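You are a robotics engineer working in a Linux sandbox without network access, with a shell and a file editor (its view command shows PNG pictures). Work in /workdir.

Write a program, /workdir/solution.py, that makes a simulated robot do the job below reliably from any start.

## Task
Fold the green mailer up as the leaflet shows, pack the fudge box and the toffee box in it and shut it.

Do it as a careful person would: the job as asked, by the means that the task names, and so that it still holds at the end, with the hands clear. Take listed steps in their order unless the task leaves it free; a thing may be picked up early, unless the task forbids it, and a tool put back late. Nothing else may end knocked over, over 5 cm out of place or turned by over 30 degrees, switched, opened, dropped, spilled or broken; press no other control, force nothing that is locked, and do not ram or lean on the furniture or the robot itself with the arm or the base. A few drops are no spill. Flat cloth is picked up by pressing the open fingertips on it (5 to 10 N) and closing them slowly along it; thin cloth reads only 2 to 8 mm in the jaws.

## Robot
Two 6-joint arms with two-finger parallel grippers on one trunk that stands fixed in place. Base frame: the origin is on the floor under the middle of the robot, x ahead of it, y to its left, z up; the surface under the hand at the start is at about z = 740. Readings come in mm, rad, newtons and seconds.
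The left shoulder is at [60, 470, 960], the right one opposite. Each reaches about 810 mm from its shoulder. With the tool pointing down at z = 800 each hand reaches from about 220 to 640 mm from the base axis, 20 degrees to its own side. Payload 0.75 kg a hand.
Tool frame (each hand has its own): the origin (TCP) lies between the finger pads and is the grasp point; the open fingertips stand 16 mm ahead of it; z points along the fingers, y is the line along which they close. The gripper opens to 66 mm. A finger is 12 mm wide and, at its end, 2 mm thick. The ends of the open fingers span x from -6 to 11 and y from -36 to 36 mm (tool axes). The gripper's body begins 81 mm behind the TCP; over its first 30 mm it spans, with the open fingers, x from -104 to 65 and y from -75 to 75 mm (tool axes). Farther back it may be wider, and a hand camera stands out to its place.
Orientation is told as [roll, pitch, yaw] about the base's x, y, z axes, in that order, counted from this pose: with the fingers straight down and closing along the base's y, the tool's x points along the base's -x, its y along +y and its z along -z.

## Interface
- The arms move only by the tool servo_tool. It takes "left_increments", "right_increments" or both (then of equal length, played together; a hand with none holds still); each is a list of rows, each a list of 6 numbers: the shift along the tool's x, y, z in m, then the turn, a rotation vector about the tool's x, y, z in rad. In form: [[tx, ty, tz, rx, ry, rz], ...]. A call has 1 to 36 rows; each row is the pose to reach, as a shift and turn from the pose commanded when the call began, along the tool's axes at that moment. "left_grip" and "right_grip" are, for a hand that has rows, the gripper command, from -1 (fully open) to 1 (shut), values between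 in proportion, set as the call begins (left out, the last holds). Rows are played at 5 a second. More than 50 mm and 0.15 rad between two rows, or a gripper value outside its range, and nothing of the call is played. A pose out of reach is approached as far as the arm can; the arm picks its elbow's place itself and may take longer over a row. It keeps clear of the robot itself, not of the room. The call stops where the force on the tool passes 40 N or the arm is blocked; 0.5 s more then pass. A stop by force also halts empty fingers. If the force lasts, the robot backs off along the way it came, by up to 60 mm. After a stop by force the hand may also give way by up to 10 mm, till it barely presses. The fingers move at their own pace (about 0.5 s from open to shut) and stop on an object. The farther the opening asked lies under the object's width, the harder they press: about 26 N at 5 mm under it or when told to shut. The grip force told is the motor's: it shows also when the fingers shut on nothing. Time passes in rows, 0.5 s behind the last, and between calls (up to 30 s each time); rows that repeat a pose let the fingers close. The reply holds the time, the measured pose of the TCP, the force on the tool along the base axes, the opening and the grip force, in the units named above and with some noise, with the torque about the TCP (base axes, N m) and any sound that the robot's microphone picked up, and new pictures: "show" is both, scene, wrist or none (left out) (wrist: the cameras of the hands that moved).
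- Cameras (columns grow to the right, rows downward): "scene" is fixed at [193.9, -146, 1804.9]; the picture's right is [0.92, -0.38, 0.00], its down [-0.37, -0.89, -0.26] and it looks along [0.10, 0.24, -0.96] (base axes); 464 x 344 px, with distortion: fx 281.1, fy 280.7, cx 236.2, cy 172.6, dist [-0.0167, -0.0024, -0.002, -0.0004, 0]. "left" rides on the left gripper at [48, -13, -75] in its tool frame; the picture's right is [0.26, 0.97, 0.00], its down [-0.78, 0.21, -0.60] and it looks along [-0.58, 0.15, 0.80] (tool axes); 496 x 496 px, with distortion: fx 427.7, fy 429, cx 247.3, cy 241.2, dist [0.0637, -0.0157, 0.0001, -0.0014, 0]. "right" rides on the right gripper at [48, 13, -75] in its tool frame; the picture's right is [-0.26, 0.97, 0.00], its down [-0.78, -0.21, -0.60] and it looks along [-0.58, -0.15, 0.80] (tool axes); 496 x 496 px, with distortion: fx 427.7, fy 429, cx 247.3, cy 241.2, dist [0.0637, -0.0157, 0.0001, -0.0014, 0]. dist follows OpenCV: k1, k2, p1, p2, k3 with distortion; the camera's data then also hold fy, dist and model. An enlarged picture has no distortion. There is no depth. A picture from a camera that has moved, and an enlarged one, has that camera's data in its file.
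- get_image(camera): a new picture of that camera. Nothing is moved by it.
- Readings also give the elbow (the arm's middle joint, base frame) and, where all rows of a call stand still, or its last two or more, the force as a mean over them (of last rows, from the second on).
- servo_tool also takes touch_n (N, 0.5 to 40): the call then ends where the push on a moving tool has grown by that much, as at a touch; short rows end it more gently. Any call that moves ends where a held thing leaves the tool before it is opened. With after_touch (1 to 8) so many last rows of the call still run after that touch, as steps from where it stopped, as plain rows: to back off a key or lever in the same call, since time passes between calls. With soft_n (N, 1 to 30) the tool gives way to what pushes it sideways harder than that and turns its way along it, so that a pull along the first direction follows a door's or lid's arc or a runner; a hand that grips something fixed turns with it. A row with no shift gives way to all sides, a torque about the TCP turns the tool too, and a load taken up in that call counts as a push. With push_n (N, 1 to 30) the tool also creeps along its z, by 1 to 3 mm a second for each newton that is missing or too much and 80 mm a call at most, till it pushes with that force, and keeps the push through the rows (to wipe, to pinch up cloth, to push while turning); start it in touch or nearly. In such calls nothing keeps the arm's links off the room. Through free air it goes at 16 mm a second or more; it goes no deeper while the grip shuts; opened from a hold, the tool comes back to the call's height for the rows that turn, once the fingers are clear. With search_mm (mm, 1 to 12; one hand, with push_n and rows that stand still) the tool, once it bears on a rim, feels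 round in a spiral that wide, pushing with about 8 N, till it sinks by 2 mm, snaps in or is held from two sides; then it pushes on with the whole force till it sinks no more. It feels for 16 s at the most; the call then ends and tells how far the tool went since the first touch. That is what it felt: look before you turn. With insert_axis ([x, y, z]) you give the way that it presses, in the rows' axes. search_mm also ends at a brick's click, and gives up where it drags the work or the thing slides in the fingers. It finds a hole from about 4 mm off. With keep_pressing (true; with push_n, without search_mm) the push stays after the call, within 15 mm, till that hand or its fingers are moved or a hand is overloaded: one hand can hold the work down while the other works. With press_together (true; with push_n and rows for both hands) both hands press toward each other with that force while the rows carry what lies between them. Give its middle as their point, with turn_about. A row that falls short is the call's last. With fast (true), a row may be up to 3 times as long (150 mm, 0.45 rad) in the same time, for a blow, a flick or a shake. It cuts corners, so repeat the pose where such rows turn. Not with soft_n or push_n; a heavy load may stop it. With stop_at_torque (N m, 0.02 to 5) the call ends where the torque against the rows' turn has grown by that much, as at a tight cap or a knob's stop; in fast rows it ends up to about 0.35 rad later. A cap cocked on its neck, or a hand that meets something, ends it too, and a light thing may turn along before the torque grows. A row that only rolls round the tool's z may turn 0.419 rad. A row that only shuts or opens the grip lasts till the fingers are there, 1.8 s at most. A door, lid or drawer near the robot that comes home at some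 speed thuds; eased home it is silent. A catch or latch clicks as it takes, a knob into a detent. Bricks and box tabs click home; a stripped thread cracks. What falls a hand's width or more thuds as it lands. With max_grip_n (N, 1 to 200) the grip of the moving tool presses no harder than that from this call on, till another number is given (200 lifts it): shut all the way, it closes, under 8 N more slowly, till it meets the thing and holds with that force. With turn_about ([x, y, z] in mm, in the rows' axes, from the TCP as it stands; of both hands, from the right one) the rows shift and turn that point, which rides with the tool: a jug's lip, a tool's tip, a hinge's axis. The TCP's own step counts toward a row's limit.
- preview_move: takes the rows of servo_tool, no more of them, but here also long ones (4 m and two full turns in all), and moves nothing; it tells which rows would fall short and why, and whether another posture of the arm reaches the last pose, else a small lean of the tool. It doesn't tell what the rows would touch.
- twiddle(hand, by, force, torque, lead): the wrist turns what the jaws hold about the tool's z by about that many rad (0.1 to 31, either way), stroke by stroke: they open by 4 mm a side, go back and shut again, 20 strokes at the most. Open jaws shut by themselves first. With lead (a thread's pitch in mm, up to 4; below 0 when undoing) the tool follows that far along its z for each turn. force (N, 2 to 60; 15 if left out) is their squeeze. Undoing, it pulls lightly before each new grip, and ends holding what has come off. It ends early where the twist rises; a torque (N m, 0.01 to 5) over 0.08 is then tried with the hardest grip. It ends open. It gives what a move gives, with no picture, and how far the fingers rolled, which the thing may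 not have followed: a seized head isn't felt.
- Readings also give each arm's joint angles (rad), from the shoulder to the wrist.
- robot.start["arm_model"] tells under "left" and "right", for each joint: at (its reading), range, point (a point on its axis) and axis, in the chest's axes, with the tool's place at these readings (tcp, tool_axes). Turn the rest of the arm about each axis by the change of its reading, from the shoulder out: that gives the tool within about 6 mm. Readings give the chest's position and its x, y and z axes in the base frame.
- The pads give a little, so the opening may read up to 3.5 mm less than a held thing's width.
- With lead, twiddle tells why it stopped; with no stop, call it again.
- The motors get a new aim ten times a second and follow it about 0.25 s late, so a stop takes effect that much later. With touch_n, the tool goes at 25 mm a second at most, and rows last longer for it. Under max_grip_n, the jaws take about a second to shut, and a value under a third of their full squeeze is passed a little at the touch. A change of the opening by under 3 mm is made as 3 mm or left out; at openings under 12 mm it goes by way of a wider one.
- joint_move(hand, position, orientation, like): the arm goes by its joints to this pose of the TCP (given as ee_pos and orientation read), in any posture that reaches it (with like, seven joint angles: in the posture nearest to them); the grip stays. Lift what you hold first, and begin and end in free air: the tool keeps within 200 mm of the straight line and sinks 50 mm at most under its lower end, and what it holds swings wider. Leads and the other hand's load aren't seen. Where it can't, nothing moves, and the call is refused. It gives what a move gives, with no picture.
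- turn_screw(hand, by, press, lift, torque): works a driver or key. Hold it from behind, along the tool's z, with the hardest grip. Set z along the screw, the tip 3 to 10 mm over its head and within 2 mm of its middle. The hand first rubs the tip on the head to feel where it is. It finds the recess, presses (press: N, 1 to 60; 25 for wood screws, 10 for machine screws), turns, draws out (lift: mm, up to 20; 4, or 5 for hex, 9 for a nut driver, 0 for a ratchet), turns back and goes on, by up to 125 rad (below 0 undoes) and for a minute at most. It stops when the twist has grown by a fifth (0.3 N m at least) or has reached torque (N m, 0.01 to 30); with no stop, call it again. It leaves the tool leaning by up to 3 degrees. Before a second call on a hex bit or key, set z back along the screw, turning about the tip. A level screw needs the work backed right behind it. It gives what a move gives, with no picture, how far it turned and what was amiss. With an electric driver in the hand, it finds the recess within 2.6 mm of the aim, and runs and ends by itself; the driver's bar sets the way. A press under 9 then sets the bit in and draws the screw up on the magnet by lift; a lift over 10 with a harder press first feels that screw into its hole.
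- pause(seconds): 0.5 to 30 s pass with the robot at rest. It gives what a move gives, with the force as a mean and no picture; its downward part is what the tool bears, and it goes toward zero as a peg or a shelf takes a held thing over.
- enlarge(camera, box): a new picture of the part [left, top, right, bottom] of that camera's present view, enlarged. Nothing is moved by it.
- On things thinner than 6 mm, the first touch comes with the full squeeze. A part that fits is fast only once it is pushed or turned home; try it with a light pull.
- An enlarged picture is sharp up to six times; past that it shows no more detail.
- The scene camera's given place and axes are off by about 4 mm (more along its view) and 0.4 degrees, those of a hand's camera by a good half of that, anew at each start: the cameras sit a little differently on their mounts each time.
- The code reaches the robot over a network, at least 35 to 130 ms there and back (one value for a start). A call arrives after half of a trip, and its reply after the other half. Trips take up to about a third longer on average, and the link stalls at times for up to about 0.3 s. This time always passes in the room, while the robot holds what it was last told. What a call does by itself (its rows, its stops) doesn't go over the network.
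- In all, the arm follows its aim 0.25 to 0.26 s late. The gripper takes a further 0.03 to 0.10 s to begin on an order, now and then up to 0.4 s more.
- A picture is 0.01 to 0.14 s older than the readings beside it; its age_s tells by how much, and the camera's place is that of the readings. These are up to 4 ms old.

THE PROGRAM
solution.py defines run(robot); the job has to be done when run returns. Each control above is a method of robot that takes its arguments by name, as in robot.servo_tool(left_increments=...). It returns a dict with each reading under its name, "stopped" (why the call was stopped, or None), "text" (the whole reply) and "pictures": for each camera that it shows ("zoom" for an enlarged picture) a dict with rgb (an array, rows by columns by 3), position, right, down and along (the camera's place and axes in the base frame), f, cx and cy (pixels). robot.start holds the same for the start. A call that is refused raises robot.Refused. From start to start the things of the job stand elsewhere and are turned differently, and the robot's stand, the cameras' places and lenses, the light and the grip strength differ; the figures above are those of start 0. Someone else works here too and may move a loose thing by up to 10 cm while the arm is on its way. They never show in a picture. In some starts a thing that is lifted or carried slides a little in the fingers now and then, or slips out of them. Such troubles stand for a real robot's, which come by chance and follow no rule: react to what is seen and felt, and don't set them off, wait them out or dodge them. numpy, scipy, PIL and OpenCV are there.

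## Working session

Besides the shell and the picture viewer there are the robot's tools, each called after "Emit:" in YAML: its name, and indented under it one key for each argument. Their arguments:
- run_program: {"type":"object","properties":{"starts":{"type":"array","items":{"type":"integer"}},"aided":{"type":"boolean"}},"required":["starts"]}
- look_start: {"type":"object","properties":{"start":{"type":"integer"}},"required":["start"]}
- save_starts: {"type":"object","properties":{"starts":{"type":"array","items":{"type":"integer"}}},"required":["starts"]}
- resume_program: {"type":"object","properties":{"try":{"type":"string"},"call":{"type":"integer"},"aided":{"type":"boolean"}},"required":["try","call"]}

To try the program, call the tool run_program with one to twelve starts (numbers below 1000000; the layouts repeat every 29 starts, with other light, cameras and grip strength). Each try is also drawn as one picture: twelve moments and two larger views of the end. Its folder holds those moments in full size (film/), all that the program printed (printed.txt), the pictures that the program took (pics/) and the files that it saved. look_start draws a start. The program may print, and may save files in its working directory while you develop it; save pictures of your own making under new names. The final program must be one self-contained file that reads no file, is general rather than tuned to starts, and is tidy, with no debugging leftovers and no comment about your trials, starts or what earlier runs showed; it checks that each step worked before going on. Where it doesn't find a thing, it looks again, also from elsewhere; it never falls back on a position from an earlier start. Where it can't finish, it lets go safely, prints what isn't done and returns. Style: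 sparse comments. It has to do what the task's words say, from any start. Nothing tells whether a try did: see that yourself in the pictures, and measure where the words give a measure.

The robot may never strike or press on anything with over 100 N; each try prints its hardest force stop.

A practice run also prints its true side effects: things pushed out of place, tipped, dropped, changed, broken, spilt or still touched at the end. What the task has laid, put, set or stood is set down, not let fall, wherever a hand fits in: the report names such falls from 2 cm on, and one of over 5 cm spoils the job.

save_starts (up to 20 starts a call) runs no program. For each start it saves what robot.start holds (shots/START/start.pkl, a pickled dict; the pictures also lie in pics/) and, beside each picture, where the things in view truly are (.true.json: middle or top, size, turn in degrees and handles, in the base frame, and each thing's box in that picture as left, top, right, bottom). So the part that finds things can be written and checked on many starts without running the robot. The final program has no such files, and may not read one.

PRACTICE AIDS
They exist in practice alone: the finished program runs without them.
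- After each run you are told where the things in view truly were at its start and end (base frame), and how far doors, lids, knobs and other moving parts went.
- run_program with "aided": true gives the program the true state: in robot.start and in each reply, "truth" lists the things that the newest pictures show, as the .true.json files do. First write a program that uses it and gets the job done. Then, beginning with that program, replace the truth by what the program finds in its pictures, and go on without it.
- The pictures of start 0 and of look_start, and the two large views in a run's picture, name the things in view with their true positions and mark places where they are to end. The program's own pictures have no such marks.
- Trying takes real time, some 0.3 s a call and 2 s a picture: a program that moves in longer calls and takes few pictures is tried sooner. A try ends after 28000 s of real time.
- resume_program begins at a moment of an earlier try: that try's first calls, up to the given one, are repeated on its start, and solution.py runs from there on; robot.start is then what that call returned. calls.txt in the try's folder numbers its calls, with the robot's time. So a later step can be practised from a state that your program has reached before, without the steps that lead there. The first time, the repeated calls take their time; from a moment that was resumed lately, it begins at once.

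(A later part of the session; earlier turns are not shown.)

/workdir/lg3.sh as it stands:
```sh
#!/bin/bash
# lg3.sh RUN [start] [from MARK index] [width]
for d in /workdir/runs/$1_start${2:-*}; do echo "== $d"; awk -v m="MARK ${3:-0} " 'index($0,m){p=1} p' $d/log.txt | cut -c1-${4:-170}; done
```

```bash
cd /workdir; cat exp/aid0.py exp/aid2.py; cat src/h_run.py; ./lg3.sh 071 '*' 1 200
```

```text
import pickle, time
def f1(a): return np.round(np.asarray(a,float),1).tolist()
class Tap:
    def __init__(s,r): s._r=r; s.n=0; s.start=r.start; s.Refused=r.Refused; s.out=open('log.txt','w'); s.T={}; s.F=[0,0]; s.pics={}
    def __getattr__(s,k):
        f=getattr(s._r,k)
        def g(**a):
            r=f(**a); s.n+=1
            x=[l for l in r['text'].split('\n') if not l.startswith(('t:','left_','right_','chest','left joints','right joints','stops so far'))]
            if any(x) and k not in('get_image','enlarge'): log(f'>>',' / '.join(x)[:160])
            if r.get('pictures'):
                s.pics.update(r['pictures'])
                t=r.get('truth') or []; t=t['things'] if isinstance(t,dict) else t
                for y in t: y['n']=s.n; s.T[y['name'].replace('green mailer','').strip()]=y
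            if 'left_force' in r: s.F=[max(a,norm(r[h+'_force'])) for a,h in zip(getattr(s,'F',[0,0]),('left','right'))]
            if k in('servo_tool','pause') and JOB: trace(s,k,a,r)
            return r
        return g
JOB=None; WATCH=()
def trace(s,k,a,r):
    import sys; f=sys._getframe(2); w=[]
    while f and f.f_code.co_name not in('run_','run','attempt'):
        if f.f_code.co_name not in('play','recover','move','go','swing','travel','<lambda>','<listcomp>'): w.append(f'{f.f_code.co_name}:{f.f_lineno-f.f_code.co_firstlineno}')
        f=f.f_back
    I=inv(JOB.frame); x=[]
    for arm in JOB.arms:
        if arm.name+'_increments' in a or arm in JOB.holding:
            arm.read(r); x.append(f"{arm.name[0]} {np.round(apply(I@arm.pose,TIP)).astype(int).tolist()} F{np.round(arm.force).astype(int).tolist()} g{arm.gap:.1f}".replace(', ',','))
    t=''
    if getattr(JOB,'at',-1) in WATCH and not {'reach','stand_aside','lift_off'}&{y.split(':')[0] for y in w}:
        n0=s.n
        for c in ['scene']+[h for h in('left','right') if h+'_increments' in a]: s.get_image(camera=c)
        t=fmt(*true_state({n:y for n,y in s.T.items() if y['n']>n0}))
    with open('trace.txt','a') as o: print(f'#{s.n}',getattr(JOB,'at',''),'<'.join(w[:2]),*x,t,file=o)
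def log(*a): print(f'#{TAP.n}',*a,file=TAP.out,flush=True)
def tap(r):
    global TAP; TAP=Tap(r); return TAP
NAMES={'front':'front wall','back':'back wall','lid':'lid','tuck':'tuck flap'}
REF={'front wall':(-66.5,0),'back wall':(66.5,0)}
for s_,n_ in ((1,'left'),(-1,'right')):
    REF[n_+' outer wall']=(0,108.3*s_)
    for k_,v_ in (('front ear',)*2,('back ear',)*2,('outer','outer wall'),('top','wall top'),('inner','inner wall'),('wing','lid wing')): NAMES[n_+' '+k_]=n_+' '+v_
def true_state(T):
    A={k:T[v]['now'] for k,v in NAMES.items() if v in T}; m=T.get(''); M=None
    if m: M=on_table(*m['centre'][:2],m['yaw']+90)
    P=np.array([REF[n] for n in REF if n in T]+([(0,0)] if m else [])); Q=np.array([T[n]['pivot'][:2] for n in REF if n in T]+([m['centre'][:2]] if m else []))
    if len(P)>=3:
        a,c=P-P.mean(0),Q-Q.mean(0); y=np.degrees(np.arctan2((a[:,0]*c[:,1]-a[:,1]*c[:,0]).sum(),(a*c).sum())); M=on_table(*(Q.mean(0)-rz(y)[:2,:2]@P.mean(0)),y)
    return M,A
def fmt(M,A):
    def a(n): return '%d'%round(A[n]) if n in A else '-'
    return (f'({M[0,3]:.0f},{M[1,3]:.0f},{yaw_of(M):.1f})' if M is not None else '()')+f" F{a('front')} B{a('back')} l{a('lid')} t{a('tuck')}"+''.join(f" |e{a(d+' front ear')},{a(d+' back ear')} s{a(d+' outer')},{a(d+' top')},{a(d+' inner')} w{a(d+' wing')}" for d in ('left','right'))
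def peek(tag,arm,*names,pt=None):
    n0=TAP.n; TAP.get_image(camera=arm.name); M,A=true_state({n:y for n,y in TAP.T.items() if y['n']>n0})
    if any(crease(n,arm.name) not in A for n in names): TAP.get_image(camera='scene'); M,A=true_state({n:y for n,y in TAP.T.items() if y['n']>n0})
    log(tag,f1(apply(mirror(arm,inv(JOB.frame)@arm.pose),TIP if pt is None else pt)),np.round(arm.force).astype(int).tolist(),*[A.get(crease(n,arm.name)) for n in names])
def begin(robot):
    global JOB
    JOB=job=Packing(tap(robot)); job.at=0
    if STATE: resume(job)
    return job
def pack_pic(p): return dict({k:v for k,v in p.items() if k!='rgb'},png=cv2.imencode('.png',p['rgb'])[1])
def record(b,kind,pics,n0,**k):
    T={n:x for n,x in TAP.T.items() if x['n']>n0}
    arms={a.name:dict(joints=a.joints,reading=a.reading,offsets=a.offsets,mount=a.mount,gains=a.gains,gap=a.gap,holding=a in getattr(b,'holding',{})) for a in b.arms}
    with open('looks.pkl','ab') as f: pickle.dump(dict(n=TAP.n,kind=kind,step=getattr(b,'step_name',''),frame=b.frame,angles=dict(b.angles),pics={c:pack_pic(p) for c,p in pics.items()},arms=arms,truth=T,**k),f)
    return T
def mark(b,tag=''):
    st={k:v for k,v in b.__dict__.items() if k not in('robot','reply','left','right','arms','holding','tabs_home','scene')}
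    with open('states.pkl','ab') as f: pickle.dump(dict(n=TAP.n,st=st,arms=[a.__dict__ for a in b.arms],holding={a.name:T for a,T in b.holding.items()},tabs=list(b.tabs_home.values()),scene={k:v for k,v in b.scene.__dict__.items() if k in('focal','centre','size','place')}),f)
    log('MARK',tag,'t',round(b.reply['t']),'Fmax',np.round(getattr(TAP,'F',[0,0])).tolist()); TAP.F=[0,0]
def resume(b):
    s=pickle.loads(STATE); b.__dict__.update(s['st']); TAP.n=s['n']
    for a,d in zip(b.arms,s['arms']): a.__dict__.update(d)
    b.scene=View.__new__(View); b.scene.__dict__.update(s['scene']); b.tabs_home=dict(zip(b.arms,s['tabs']))
    b.holding={getattr(b,n):T for n,T in s['holding'].items()}
STATE=None

_look,_spot,_adjust,_letgo,_print=Sight.look,Packing.spot_box,Sight.adjust,Hands.let_go,print
def short(n): return n.replace('left ','L').replace('right ','R')
def look_(self,expected={}):
    n0=TAP.n; prior=(self.frame,dict(self.angles)); TAP.pics={}; v=_look(self,expected)
    M,A=true_state(record(self,'look',TAP.pics,n0,expected=dict(expected),prior=prior,mount=self.scene_mount,gains=self.scene_gains,calibrated=self.calibrated))
    q=v.agreement(inv(v.place)@placed(self.frame,self.angles))/(len(v.edges)+1)
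    if M is None: log('  ~',fmt(self.frame,self.angles),'q%.1f'%q); return v
    self.true=M; E=inv(getattr(self,'G',np.eye(4))@M)@self.frame; told=self.__dict__.setdefault('told',{})
    bad={n:self.angles[n]-A[n] for n in A if abs(self.angles[n]-A[n])>(3 if n in('back','lid','front') else 7) and abs(told.get(n,99)-self.angles[n]+A[n])>3}; told.update(bad)
    log('  ',fmt(M,A),*(['E',f1([*E[:2,3],yaw_of(E)])] if norm(E[:2,3])>2 or abs(yaw_of(E))>.8 else []),*[f'!{short(n)}={self.angles[n]:.0f}' for n in bad],*(['q%.1f'%q] if q<.35 else []))
    return v
def spot_(self,name,arm,centre,reach,least):
    n0=TAP.n; TAP.pics={}; global find_label; f=find_label; got=[]
    def g(*a): got.append(f(*a)); return got[-1]
    find_label=g
    try: ok=_spot(self,name,arm,centre,reach,least)
    finally: find_label=f
    x=record(self,'box',TAP.pics,n0,box=name,centre=centre,reach=reach).get(name+' box'); s,T=got[0]
    log('  ',name,arm.name[0],reach,'%.2f'%s,f1(T[:2,3]),round(yaw_of(T)),*(['true',x['centre'],x['yaw'],x.get('tilt'),f1(apply(inv(self.true),x['centre'])[:2])] if x else []))
    return ok
def adjust_(self,*a):
    _adjust(self,*a)
    if hasattr(self,'true'): self.G=self.frame@inv(self.true)
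    log('cal',*[f1(np.degrees(a.offsets)) for a in self.arms],f1(self.frame[:2,3]-getattr(self,'true',self.frame)[:2,3]))
def letgo_(self):
    log('AT',[(f1(apply(inv(self.frame)@a.pose,TIP)),np.round(a.force).tolist(),a.gap) for a in self.arms])
    for c in('scene','left','right'): TAP.get_image(camera=c)
    log('  ',fmt(*true_state({n:y for n,y in TAP.T.items() if y['n']>TAP.n-3}))); _letgo(self)
def print(*a,**k):
    if k: _print(*a,**k)
    else: log('SETBACK',*a)
Sight.look,Packing.spot_box,Sight.adjust,Hands.let_go=look_,spot_,adjust_,letgo_
def run(robot):
    try: run_(robot)
    except Exception:
        import traceback; log('CRASH',traceback.format_exc()); _print('crash')
def run_(robot):
    global JOB
    JOB=job=Job(tap(robot)); job.at=0
    if STATE: resume(job)
    steps=job.steps()
    for i in range(job.at,min(len(steps),LAST+1)):
        job.at=i; job.step_name=steps[i][0]; mark(job,f'{i} {steps[i][0]}')
        if not job.attempt(*steps[i]): _print('gave up at',steps[i][0]); return
    job.at=i+1; mark(job,'end'); _print('done')
LAST=99


class Job(Packing):
    def lay_out(self):
        self.stand_aside(*self.arms)
        self.look()
        self.slide_to(FLAT_PLACE)
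        self.calibrate()

    def steps(self):
        """Each step, and a guess at how its creases stand if it breaks off."""
        left, right = self.arms
        side = {"outer": 48, "top": 55, "inner": 55}
        return [
            ("finding the mailer", self.calibrate, {}),
            ("clearing the table", self.clear_table, {}),
            ("laying out the blank", self.lay_out, {}),
            ("the back wall", self.back_wall, creases(back=40, lid=0, wing=15, front=5)),
            ("the front wall", self.front_wall, creases(front=40, back=85)),
            ("the left back ear", lambda: self.back_ear(left), creases(back_ear=40, back=82)),
            ("the left front ear", lambda: self.front_ear(left), creases(front_ear=40, front=85)),
            ("the right back ear", lambda: self.back_ear(right), creases("right", back_ear=40, back=80)),
            ("the right front ear", lambda: self.front_ear(right), creases("right", front_ear=40, front=85)),
            ("setting the back wall upright", self.right_back_wall, creases("right", back=80, back_ear=85)),
            ("the right side wall", lambda: self.side_wall(right), creases("right", **side)),
            ("leaning the lid back", self.lid_back, creases(back=87, lid=-10)),
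            ("the left side wall", lambda: self.side_wall(left), creases(**side)),
            ("the tuck flap", self.tuck, creases(lid=-22, tuck=40)),
            ("the left wing", lambda: self.wing(left), creases(lid=-20, wing=50)),
            ("the right wing", lambda: self.wing(right), creases("right", lid=-20, wing=50)),
            ("packing the toffee box", lambda: self.pack("toffee", self.set_at_back), creases(lid=-20)),
            ("packing the fudge box", lambda: self.pack("fudge", self.set_at_front, 8), creases(lid=-20)),
            ("shutting the lid", self.shut, creases(lid=40, tuck=80)),
        ]

    def attempt(self, name, step, guess):
        for _ in range(4):
            try:
                if self.angles["back"] > 75 and self.empty:
                    self.keep_in_place()
                step()
                return True
            except (Setback, self.robot.Refused) as trouble:
                print(f"Setback in {name}: {trouble}")
                self.let_go()
                self.look(guess)
        return False


def run(robot):
    job = Job(robot)
    steps = job.steps()
    for i, step in enumerate(steps):
        if not job.attempt(*step):
            print("Not done:", ", ".join(name for name, *_ in steps[i:]))
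            return
    print("The mailer is folded, packed and shut.")
== /workdir/runs/071_start1
#99 MARK 1 R t 124 Fmax [26.0, 19.0]
#105    (302,2,2.6) F0 B0 l- t- |e0,0 s0,0,0 w- |e0,0 s0,0,0 w-
#118    (302,2,2.6) F0 B0 l0 t- |e0,0 s0,0,0 w- |e0,0 s0,16,1 w-
#150    (302,2,2.7) F0 B0 l0 t- |e0,0 s0,0,0 w- |e0,0 s29,44,3 w-
#150 MARK 2 L t 182 Fmax [27.0, 20.0]
#157    (303,2,2.6) F0 B0 l- t- |e0,0 s0,0,0 w- |e0,0 s29,44,3 w-
#170    (302,1,2.6) F0 B0 l- t- |e0,0 s0,0,0 w- |e0,0 s29,44,3 w-
#179    (302,0,2.6) F0 B0 l- t- |e0,0 s0,0,0 w- |e0,0 s29,44,3 w-
#188    (301,0,2.6) F0 B0 l- t- |e0,0 s0,0,0 w- |e0,0 s29,44,3 w-
#191 >> stopped in row 8 (left hand): the force on the tool passed its limit at 40 N (the readings are from after the stop); the commanded pose is now the measured one
#191 SETBACK Setback in L: stopped in row 8 (left hand): the force on the tool passed its limit at 40 N (the readings are from after the stop); the commanded pose is now the measured one
#191 AT [([-11.2, 229.8, 2.4], [0.0, -2.0, 6.0], 66.0), ([-6.1, -43.1, 3.6], [-2.0, -2.0, 4.0], 0.0)]
#194    (301,0,2.6) F0 B0 l- t- |e0,0 s0,0,0 w- |e0,0 s29,44,3 w-
#208    (301,-1,2.7) F- B- l- t- |e0,0 s0,0,0 w0 |e0,0 s29,44,3 w0
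#213    (301,-1,2.6) F0 B0 l- t- |e0,0 s0,0,0 w- |e0,0 s29,44,3 w-
#220 >> stopped in row 8 (left hand): the force on the tool passed its limit at 40 N (the readings are from after the stop); the commanded pose is now the measured one
#220 SETBACK Setback in L: stopped in row 8 (left hand): the force on the tool passed its limit at 40 N (the readings are from after the stop); the commanded pose is now the measured one
#220 AT [([-12.3, 227.7, 3.0], [1.0, -1.0, 6.0], 66.0), ([-5.4, -45.2, 3.7], [-1.0, -2.0, 5.0], 0.0)]
#223    (301,-1,2.6) F0 B0 l- t- |e0,0 s0,0,0 w- |e0,0 s28,44,3 w-
#237    (300,-2,2.6) F- B- l- t- |e0,0 s0,0,0 w0 |e0,0 s28,44,3 w0
#242    (300,-2,2.6) F0 B0 l- t- |e0,0 s0,0,0 w- |e0,0 s28,44,3 w-
#249 >> stopped in row 8 (left hand): the force on the tool passed its limit at 40 N (the readings are from after the stop); the commanded pose is now the measured one
#249 SETBACK Setback in L: stopped in row 8 (left hand): the force on the tool passed its limit at 40 N (the readings are from after the stop); the commanded pose is now the measured one
#249 AT [([-11.7, 229.7, 2.9], [0.0, -3.0, 8.0], 66.0), ([-5.8, -45.7, 3.8], [-2.0, -2.0, 3.0], 0.0)]
#252    (300,-3,2.7) F0 B0 l- t- |e0,0 s0,0,0 w- |e0,0 s28,44,3 w-
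#266    (299,-4,2.7) F- B- l- t- |e0,0 s0,0,0 w0 |e0,0 s28,44,3 w0
#271    (299,-4,2.6) F0 B0 l- t- |e0,0 s0,0,0 w- |e0,0 s28,44,3 w-
#286    (298,-7,2.7) F0 B0 l- t- |e0,0 s0,18,5 w- |e0,0 s28,44,3 w-
#288 >> left hand out of reach, approached as far as the arm can: row 2 (row 2: the arm would meet the robot's body; short by 6.0 mm and 0.0 rad)
#289 >> left hand out of reach, approached as far as the arm can: row 1 (row 1: the arm would meet the robot's body; short by 4.0 mm and 0.017 rad)
#290 >> left hand out of reach, approached as far as the arm can: row 2 (row 2: the arm would meet the robot's body; short by 14.0 mm and 0.017 rad)
#318    (298,-6,2.3) F0 B0 l- t- |e0,0 s7,41,8 w- |e0,0 s28,44,3 w-
#318 SETBACK Setback in L: a side flap is not curled
#318 AT [([-45.7, 191.1, 137.7], [2.0, 1.0, -7.0], 33.5), ([-5.5, -43.5, 3.6], [1.0, 2.0, 18.0], 0.0)]
#321    (298,-6,2.3) F0 B0 l- t- |e0,0 s7,41,8 w- |e0,0 s28,44,3 w-
#335    (297,-8,2.6) F- B- l- t- |e0,0 s7,41,8 w0 |e0,0 s28,44,3 w0
== /workdir/runs/071_start10
#93 MARK 1 R t 114 Fmax [19.0, 23.0]
#99    (296,0,3.8) F0 B0 l- t- |e0,0 s0,0,0 w- |e0,0 s0,0,0 w-
#113    (296,1,3.8) F0 B0 l- t- |e0,0 s0,0,0 w- |e0,0 s0,18,4 w-
#145    (294,1,3.6) F0 B0 l0 t- |e0,0 s0,0,0 w- |e0,- s26,46,6 w-
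#145 MARK 2 L t 173 Fmax [21.0, 28.0]
#152    (294,1,3.4) F0 B0 l- t- |e0,0 s0,0,0 w- |e0,0 s26,45,6 w-
#166    (294,-0,3.3) F0 B0 l- t- |e0,0 s0,0,22 w- |e0,0 s26,45,6 w- !Ltop=11 !Linner=11
#167 >> left hand out of reach, approached as far as the arm can: row 17 (row 17: the arm would meet the robot's body; short by 5.0 mm and 0.0 rad)
#168 >> left hand out of reach, approached as far as the arm can: row 1 (row 1: the arm would meet the robot's body; short by 3.0 mm and 0.0 rad)
< truncated lines 230-313 >
...w-
#150 >> right hand out of reach, approached as far as the arm can: row 2 (row 2: the arm would meet the robot's body; short by 21.0 mm and 0.017 rad)
#151 >> right hand out of reach, approached as far as the arm can: row 1 (row 1: the arm would meet the robot's body; short by 9.0 mm and 0.0 rad)
#162    (303,-0,-3.2) F- B0 l- t- |e0,0 s0,0,0 w- |e0,0 s0,18,4 w0
#167    (303,0,-3.3) F0 B0 l- t- |e0,0 s0,0,0 w- |e-,0 s0,18,4 w0
#172 >> right hand out of reach, approached as far as the arm can: row 13 (row 13: the arm would meet the robot's body; short by 7.0 mm and 0.07 rad)
#173 >> right hand out of reach, approached as far as the arm can: row 1 (row 1: the arm would meet the robot's body; short by 6.0 mm and 0.017 rad)
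#178 SETBACK Setback in R: missed the side flap
#178 AT [([-4.2, 43.0, 4.4], [2.0, -4.0, 18.0], 0.0), ([-34.2, -219.7, 44.0], [0.0, 3.0, 2.0], 0.0)]
#181    (304,-1,-3.4) F0 B0 l- t- |e0,0 s0,0,0 w- |e0,0 s0,13,2 w-
#195    (303,0,-3.2) F- B- l- t- |e0,0 s0,0,0 w0 |e0,0 s0,13,2 w0 !Rinner=9
#200    (303,0,-3.3) F0 B0 l- t- |e0,0 s0,0,0 w- |e-,0 s0,13,2 w0
#207 >> right hand out of reach, approached as far as the arm can: row 1 (row 1: the arm would meet the robot's body; short by 5.0 mm and 0.017 rad)
#208 >> right hand out of reach, approached as far as the arm can: row 1 (row 1: the arm would meet the robot's body; short by 11.0 mm and 0.0 rad)
#212 >> right hand out of reach, approached as far as the arm can: row 5 (row 5: the arm can't take that pose from this posture; short by 6.0 mm and 0.035 rad)
#236    (301,-5,-2.4) F0 B0 l- t- |e0,0 s0,0,0 w- |e0,0 s13,59,7 w-
#236 SETBACK Setback in R: a side flap is not curled
#236 AT [([-5.2, 50.1, 4.4], [1.0, -4.0, 19.0], 0.0), ([-37.5, -157.6, 112.4], [2.0, -2.0, -6.0], 32.9)]
#239    (301,-5,-2.4) F0 B0 l- t- |e0,0 s0,0,0 w- |e0,0 s13,59,7 w-
#253    (301,-4,-2.4) F- B- l- t- |e0,0 s0,0,0 w0 |e0,0 s9,59,7 w0 !Rtop=52
== /workdir/runs/071_start2
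#89 MARK 1 R t 108 Fmax [22.0, 19.0]
#94    (293,2,0.5) F0 B0 l- t- |e0,0 s0,0,0 w- |e0,0 s0,0,0 w-
#108    (294,4,0.8) F0 B0 l- t- |e0,0 s0,0,0 w- |e0,0 s0,21,2 w- !Rtop=14 !Rinner=10
#140    (293,4,0.5) F0 B0 l0 t- |e0,0 s0,0,0 w- |e0,0 s25,45,4 w-
#140 MARK 2 L t 166 Fmax [25.0, 17.0]
#147    (294,3,0.5) F0 B0 l- t- |e0,0 s0,0,0 w0 |e0,0 s25,45,4 w-
#162    (293,2,0.5) F0 B0 l0 t- |e0,0 s0,0,0 w- |e0,0 s24,45,4 w-
#173    (293,-0,0.0) F0 B0 l0 t- |e0,0 s0,12,8 w- |e0,0 s24,45,4 w-
#205    (292,-1,0.0) F0 B0 l- t- |e0,0 s24,40,11 w- |e0,0 s24,45,4 w-
#205 MARK end t 253 Fmax [38.0, 21.0]
== /workdir/runs/071_start4
#99 MARK 1 R t 118 Fmax [22.0, 20.0]
#105    (306,2,3.4) F0 B0 l- t- |e0,0 s0,0,0 w- |e0,0 s0,0,0 w-
#118    (306,4,3.4) F0 B0 l- t- |e0,0 s0,0,0 w- |e0,0 s0,20,2 w- !Rinner=10
#150    (304,3,2.9) F0 B0 l- t- |e0,0 s0,0,0 w- |e0,0 s27,45,4 w-
#150 MARK 2 L t 176 Fmax [24.0, 21.0]
#157    (305,3,2.9) F0 B0 l- t- |e0,0 s0,0,0 w- |e0,0 s27,45,4 w-
#171    (304,0,2.9) F0 B0 l- t- |e0,0 s0,2,21 w- |e0,0 s26,45,4 w- !Ltop=10 !Linner=13
#173 >> left hand out of reach, approached as far as the arm can: row 2 (row 2: the arm would meet the robot's body; short by 4.0 mm and 0.0 rad)
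#174 >> left hand out of reach, approached as far as the arm can: row 1 (row 1: the arm would meet the robot's body; short by 5.0 mm and 0.017 rad)
#175 >> left hand out of reach, approached as far as the arm can: row 2 (row 2: the arm would meet the robot's body; short by 14.0 mm and 0.017 rad)
#176 >> left hand out of reach, approached as far as the arm can: row 2 (row 2: the arm would meet the robot's body; short by 5.0 mm and 0.0 rad)
#203    (304,1,2.6) F0 B0 l0 t- |e0,0 s12,4,47 w- |e0,0 s26,45,4 w- !Ltop=45 !Linner=9
#203 SETBACK Setback in L: a side flap is not curled
#203 AT [([-44.2, 185.8, 136.1], [1.0, 1.0, -6.0], 32.9), ([-3.5, -44.3, 3.4], [0.0, 2.0, 16.0], 0.0)]
#206    (304,1,2.6) F0 B0 l0 t- |e0,0 s12,4,47 w- |e0,0 s26,45,4 w-
#220    (304,1,2.6) F- B- l- t- |e0,0 s12,4,47 w0 |e0,0 s26,45,4 w0
#225    (304,1,2.6) F0 B0 l- t- |e0,0 s12,4,47 w- |e0,0 s26,45,4 w-
#231 >> left hand out of reach, approached as far as the arm can: row 16 (row 16: the arm would meet the robot's body; short by 4.0 mm and 0.0 rad)
#232 >> left hand out of reach, approached as far as the arm can: row 2 (row 2: the arm would meet the robot's body; short by 4.0 mm and 0.0 rad)
#237 SETBACK Setback in L: missed the side flap
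#237 AT [([-31.6, 265.6, 41.9], [3.0, -1.0, 6.0], 0.0), ([-4.1, -42.8, 3.1], [4.0, 8.0, 16.0], 0.0)]
#240    (304,0,2.4) F0 B0 l0 t- |e0,0 s12,4,47 w- |e0,0 s26,45,4 w-
#243 >> left hand out of reach, approached as far as the arm can: row 2 (row 2: the arm would meet the robot's body; short by 4.0 mm and 0.0 rad)
#255    (303,0,2.4) F- B- l- t- |e0,0 s12,4,47 w0 |e0,0 s26,45,4 w0
#260    (303,0,2.4) F0 B0 l- t- |e0,0 s12,4,47 w- |e0,0 s26,45,4 w-
#266 >> left hand out of reach, approached as far as the arm can: row 2 (row 2: the arm would meet the robot's body; short by 7.0 mm and 0.017 rad)
#271 SETBACK Setback in L: missed the side flap
#271 AT [([-32.0, 281.1, 44.5], [3.0, -3.0, 5.0], 0.0), ([-4.1, -44.7, 3.3], [3.0, 9.0, 16.0], 0.0)]
#274    (303,-1,2.3) F0 B0 l0 t- |e0,0 s12,4,47 w- |e0,0 s26,45,4 w-
#277 >> left hand out of reach, approached as far as the arm can: row 1 (row 1: the arm would meet the robot's body; short by 7.0 mm and 0.0 rad)
#278 >> left hand out of reach, approached as far as the arm can: row 1 (row 1: the arm would meet the robot's body; short by 10.0 mm and 0.017 rad)
#279 >> left hand out of reach, approached as far as the arm can: row 1 (row 1: the arm would meet the robot's body; short by 16.0 mm and 0.0 rad)
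#292    (272,30,-10.4) F- B0 l- t- |e1,0 s8,3,40 w0 |e-,0 s24,36,2 w0 !Linner=9
#295 >> right hand out of reach, approached as far as the arm can: row 2 (row 2: joint 6 at its end (1 is at the shoulder); short by 12.0 mm and 0.017 rad)
#298    (272,30,-10.4) F0 B0 l- t- |e1,0 s8,3,40 w0 |e0,0 s24,36,2 w-
#306 >> stopped in row 4 (left hand): the force on the tool passed its limit at 49 N (the readings are from after the stop); the commanded pose is now the measured one
#306 SETBACK Setback in L: stopped in row 4 (left hand): the force on the tool passed its limit at 49 N (the readings are from after the stop); the commanded pose is now the measured one
#306 AT [([2.5, 202.4, 11.4], [-2.0, 0.0, 2.0], 65.1), ([154.5, -201.3, 0.2], [-2.0, -1.0, 1.0], 0.0)]
#309    (272,30,-10.3) F- B0 l0 t- |e1,0 s8,3,40 w- |e-,0 s22,36,2 w0
#323    (272,30,-10.3) F- B0 l- t- |e1,0 s8,3,40 w0 |e-,0 s22,36,2 w0
== /workdir/runs/071_start7
#113 MARK 1 R t 138 Fmax [18.0, 26.0]
#119    (296,-2,1.3) F0 B0 l- t- |e0,0 s0,0,0 w- |e0,0 s0,0,0 w-
#133    (295,-1,1.3) F0 B0 l- t- |e0,0 s0,0,0 w- |e0,0 s0,1,1 w-
#144    (295,-1,1.3) F0 B0 l- t- |e0,0 s0,0,0 w- |e0,0 s0,14,8 w-
#176    (294,-0,1.3) F0 B0 l- t- |e0,0 s0,0,0 w- |e0,0 s25,44,9 w-
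#176 MARK 2 L t 216 Fmax [20.0, 39.0]
#183    (294,-0,1.3) F0 B0 l- t- |e0,0 s0,0,0 w- |e0,0 s25,44,9 w-
#197    (295,0,1.0) F0 B0 l- t- |e0,0 s0,2,20 w- |e0,0 s24,43,9 w- !Ltop=11 !Linner=12
#229    (295,1,1.1) F0 B0 l0 t- |e0,- s27,25,25 w- |e0,0 s24,43,9 w- !Ltop=44 !Linner=7
#229 MARK end t 287 Fmax [26.0, 26.0]
== /workdir/runs/071_start8
#88 MARK 1 R t 113 Fmax [21.0, 18.0]
#94    (306,3,4.3) F0 B0 l- t- |e0,0 s0,0,0 w- |e0,0 s0,0,0 w-
#107    (307,4,4.3) F0 B0 l- t- |e0,0 s0,0,0 w- |e0,0 s0,19,5 w-
#139    (307,5,3.6) F0 B0 l0 t- |e0,0 s0,0,0 w- |e0,- s28,45,6 w-
#139 MARK 2 L t 173 Fmax [25.0, 24.0]
#146    (307,5,3.6) F0 B0 l- t- |e0,0 s0,0,0 w- |e0,0 s28,45,6 w-
#161    (308,0,3.1) F0 B0 l- t- |e0,0 s0,4,18 w- |e0,0 s27,44,6 w- !Ltop=11 !Linner=11
#162 >> left hand out of reach, approached as far as the arm can: row 16 (row 16: the arm would meet the robot's body; short by 6.0 mm and 0.0 rad)
#163 >> left hand out of reach, approached as far as the arm can: row 1 (row 1: the arm would meet the robot's body; short by 3.0 mm and 0.0 rad)
#164 >> left hand out of reach, approached as far as the arm can: row 1 (row 1: the arm would meet the robot's body; short by 5.0 mm and 0.017 rad)
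#165 >> left hand out of reach, approached as far as the arm can: row 2 (row 2: the arm would meet the robot's body; short by 15.0 mm and 0.017 rad)
#166 >> left hand out of reach, approached as far as the arm can: row 2 (row 2: the arm would meet the robot's body; short by 5.0 mm and 0.0 rad)
#168 SETBACK Setback in L: missed the side flap
#168 AT [([-29.7, 249.0, 45.6], [1.0, -2.0, 4.0], 0.0), ([-4.5, -42.3, 3.7], [2.0, 2.0, 19.0], 0.0)]
#171    (308,0,3.1) F0 B0 l- t- |e0,0 s0,4,18 w- |e0,0 s27,44,6 w-
#186    (308,-0,3.4) F- B- l- t- |e0,0 s0,4,18 w0 |e0,0 s27,44,6 w0
#191    (308,-0,3.3) F0 B0 l- t- |e0,0 s0,4,18 w- |e0,0 s27,44,6 w-
#197 >> left hand out of reach, approached as far as the arm can: row 2 (row 2: the arm would meet the robot's body; short by 6.0 mm and 0.0 rad)
#198 >> left hand out of reach, approached as far as the arm can: row 1 (row 1: the arm would meet the robot's body; short by 4.0 mm and 0.017 rad)
#199 >> left hand out of reach, approached as far as the arm can: row 2 (row 2: the arm would meet the robot's body; short by 16.0 mm and 0.017 rad)
#200 >> left hand out of reach, approached as far as the arm can: row 2 (row 2: the arm would meet the robot's body; short by 5.0 mm and 0.0 rad)
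#202 SETBACK Setback in L: missed the side flap
#202 AT [([-22.9, 277.0, 44.3], [-2.0, -0.0, 5.0], 0.0), ([-5.3, -42.9, 3.8], [4.0, 6.0, 16.0], 0.0)]
#205    (308,0,3.3) F0 B0 l- t- |e0,0 s0,4,18 w- |e0,0 s27,44,6 w-
#209 >> the left forearm leant on something, up to 27 N
#210 >> the left forearm leant on something, up to 34 N / hardest press of base, trunk or arm so far: 33 N / stopped in row 3 (left hand): the arm was blocked; the comm
#211 >> hardest press of base, trunk or arm so far: 33 N
#212 >> the left forearm leant on something, up to 6 N / hardest press of base, trunk or arm so far: 33 N
#213 >> the left forearm leant on something, up to 4 N / hardest press of base, trunk or arm so far: 33 N
#214 >> the left forearm leant on something, up to 5 N / hardest press of base, trunk or arm so far: 33 N
#215 >> the left forearm leant on something, up to 5 N / hardest press of base, trunk or arm so far: 33 N
#216 >> the left forearm leant on something, up to 5 N / hardest press of base, trunk or arm so far: 33 N
#217 >> hardest press of base, trunk or arm so far: 33 N
#220    (307,-2,3.4) F- B- l- t- |e0,0 s0,4,18 w0 |e0,0 s27,44,6 w0
#221 >> hardest press of base, trunk or arm so far: 33 N
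#222 >> hardest press of base, trunk or arm so far: 33 N
#225    (307,-2,3.3) F0 B0 l- t- |e0,0 s0,4,18 w- |e0,0 s27,44,6 w-
#226 >> hardest press of base, trunk or arm so far: 33 N
#227 >> hardest press of base, trunk or arm so far: 33 N
#228 >> hardest press of base, trunk or arm so far: 33 N
#229 >> hardest press of base, trunk or arm so far: 33 N
#230 >> left hand out of reach, approached as far as the arm can: row 16 (row 16: the arm would meet the robot's body; short by 16.0 mm and 0.0 rad) / hardest press of 
#231 >> left hand out of reach, approached as far as the arm can: row 1 (row 1: the arm would meet the robot's body; short by 4.0 mm and 0.0 rad) / hardest press of bas
#232 >> hardest press of base, trunk or arm so far: 33 N
#233 >> hardest press of base, trunk or arm so far: 33 N
#234 >> hardest press of base, trunk or arm so far: 33 N
#236 SETBACK Setback in L: missed the side flap
#236 AT [([-43.7, 256.6, 52.0], [1.0, -3.0, 3.0], 0.0), ([-6.3, -42.1, 3.7], [2.0, 5.0, 16.0], 0.0)]
#239    (307,-2,3.1) F0 B0 l- t- |e0,0 s0,4,18 w- |e0,0 s27,44,6 w-
#240 >> hardest press of base, trunk or arm so far: 33 N
#241 >> hardest press of base, trunk or arm so far: 33 N
#242 >> left hand out of reach, approached as far as the arm can: row 2 (row 2: the arm would meet the robot's body; short by 5.0 mm and 0.0 rad) / hardest press of bas
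#243 >> left hand out of reach, approached as far as the arm can: row 1 (row 1: the arm would meet the robot's body; short by 7.0 mm and 0.017 rad) / hardest press of b
#244 >> hardest press of base, trunk or arm so far: 33 N
#245 >> hardest press of base, trunk or arm so far: 33 N
#246 >> hardest press of base, trunk or arm so far: 33 N
#247 >> hardest press of base, trunk or arm so far: 33 N
#248 >> hardest press of base, trunk or arm so far: 33 N
#249 >> hardest press of base, trunk or arm so far: 33 N
#250 >> hardest press of base, trunk or arm so far: 33 N
#251 >> hardest press of base, trunk or arm so far: 33 N
#254    (306,-2,3.2) F- B0 l- t- |e0,0 s0,4,18 w0 |e0,0 s27,44,6 w-
#255 >> hardest press of base, trunk or arm so far: 33 N
#256 >> hardest press of base, trunk or arm so far: 33 N
#259    (306,-2,3.3) F0 B0 l- t- |e-,0 s0,4,18 w0 |e0,0 s27,44,6 w-
#260 >> hardest press of base, trunk or arm so far: 33 N
#261 >> hardest press of base, trunk or arm so far: 33 N
#262 >> hardest press of base, trunk or arm so far: 33 N
#263 >> hardest press of base, trunk or arm so far: 33 N
#264 >> left hand out of reach, approached as far as the arm can: row 14 (row 14: the arm would meet the robot's body; short by 5.0 mm and 0.07 rad) / hardest press of 
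#265 >> left hand out of reach, approached as far as the arm can: row 1 (row 1: the arm would meet the robot's body; short by 7.0 mm and 0.017 rad) / hardest press of b
#266 >> left hand out of reach, approached as far as the arm can: row 1 (row 1: the arm would meet the robot's body; short by 9.0 mm and 0.035 rad) / hardest press of b
#267 >> left hand out of reach, approached as far as the arm can: row 1 (row 1: the arm would meet the robot's body; short by 4.0 mm and 0.017 rad) / hardest press of b
#268 >> left hand out of reach, approached as far as the arm can: row 1 (row 1: the arm would meet the robot's body; short by 5.0 mm and 0.017 rad) / hardest press of b
#270 SETBACK Setback in L: missed the side flap
#270 AT [([-27.9, 222.3, 31.3], [-1.0, -1.0, 3.0], 0.0), ([-6.3, -43.7, 3.8], [5.0, 9.0, 16.0], 0.0)]
#273    (306,-2,3.4) F0 B0 l- t- |e0,0 s0,2,13 w- |e0,0 s27,44,6 w-
#274 >> hardest press of base, trunk or arm so far: 33 N
#275 >> hardest press of base, trunk or arm so far: 33 N
#276 >> left hand out of reach, approached as far as the arm can: row 2 (row 2: the arm can't take that pose from this posture; short by 10.0 mm and 0.07 rad) / hardest
#277 >> hardest press of base, trunk or arm so far: 33 N
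#278 >> hardest press of base, trunk or arm so far: 33 N
#279 >> hardest press of base, trunk or arm so far: 33 N
#280 >> hardest press of base, trunk or arm so far: 33 N
#281 >> hardest press of base, trunk or arm so far: 33 N
#282 >> hardest press of base, trunk or arm so far: 33 N
#283 >> hardest press of base, trunk or arm so far: 33 N
#284 >> hardest press of base, trunk or arm so far: 33 N
#287    (306,-3,3.2) F- B- l- t- |e0,0 s0,2,13 w0 |e0,0 s27,44,6 w0
```

```bash
cd /workdir; for s in 2 7 4; do echo == $s; grep -E "F[0-9-]+ B" runs/071_start$s/trace.txt | grep curl_side | sed -E 's/\|e[^s]*//g; s/ F[0-9-]+ B[0-9-]+ l[0-9-]+ t[0-9-]+//; s/ w[0-9-]+//g; s/<side:[0-9]+//' | cut -c1-150 | head -24; done
```

```text
== 2
== 7
== 4
```

```bash
cd /workdir
for s in 2 7 ; do echo == $s; grep curl_side runs/071_start$s/trace.txt | sed -E 's/\|e[^s]*//g; s/ F[0-9-]+ B[0-9-]+ l[0-9-]+ t[0-9-]+//; s/ w[0-9-]+//g; s/<side:[0-9]+//' | cut -c1-150 | head -40; done
```

```text
== 2
== 7
```

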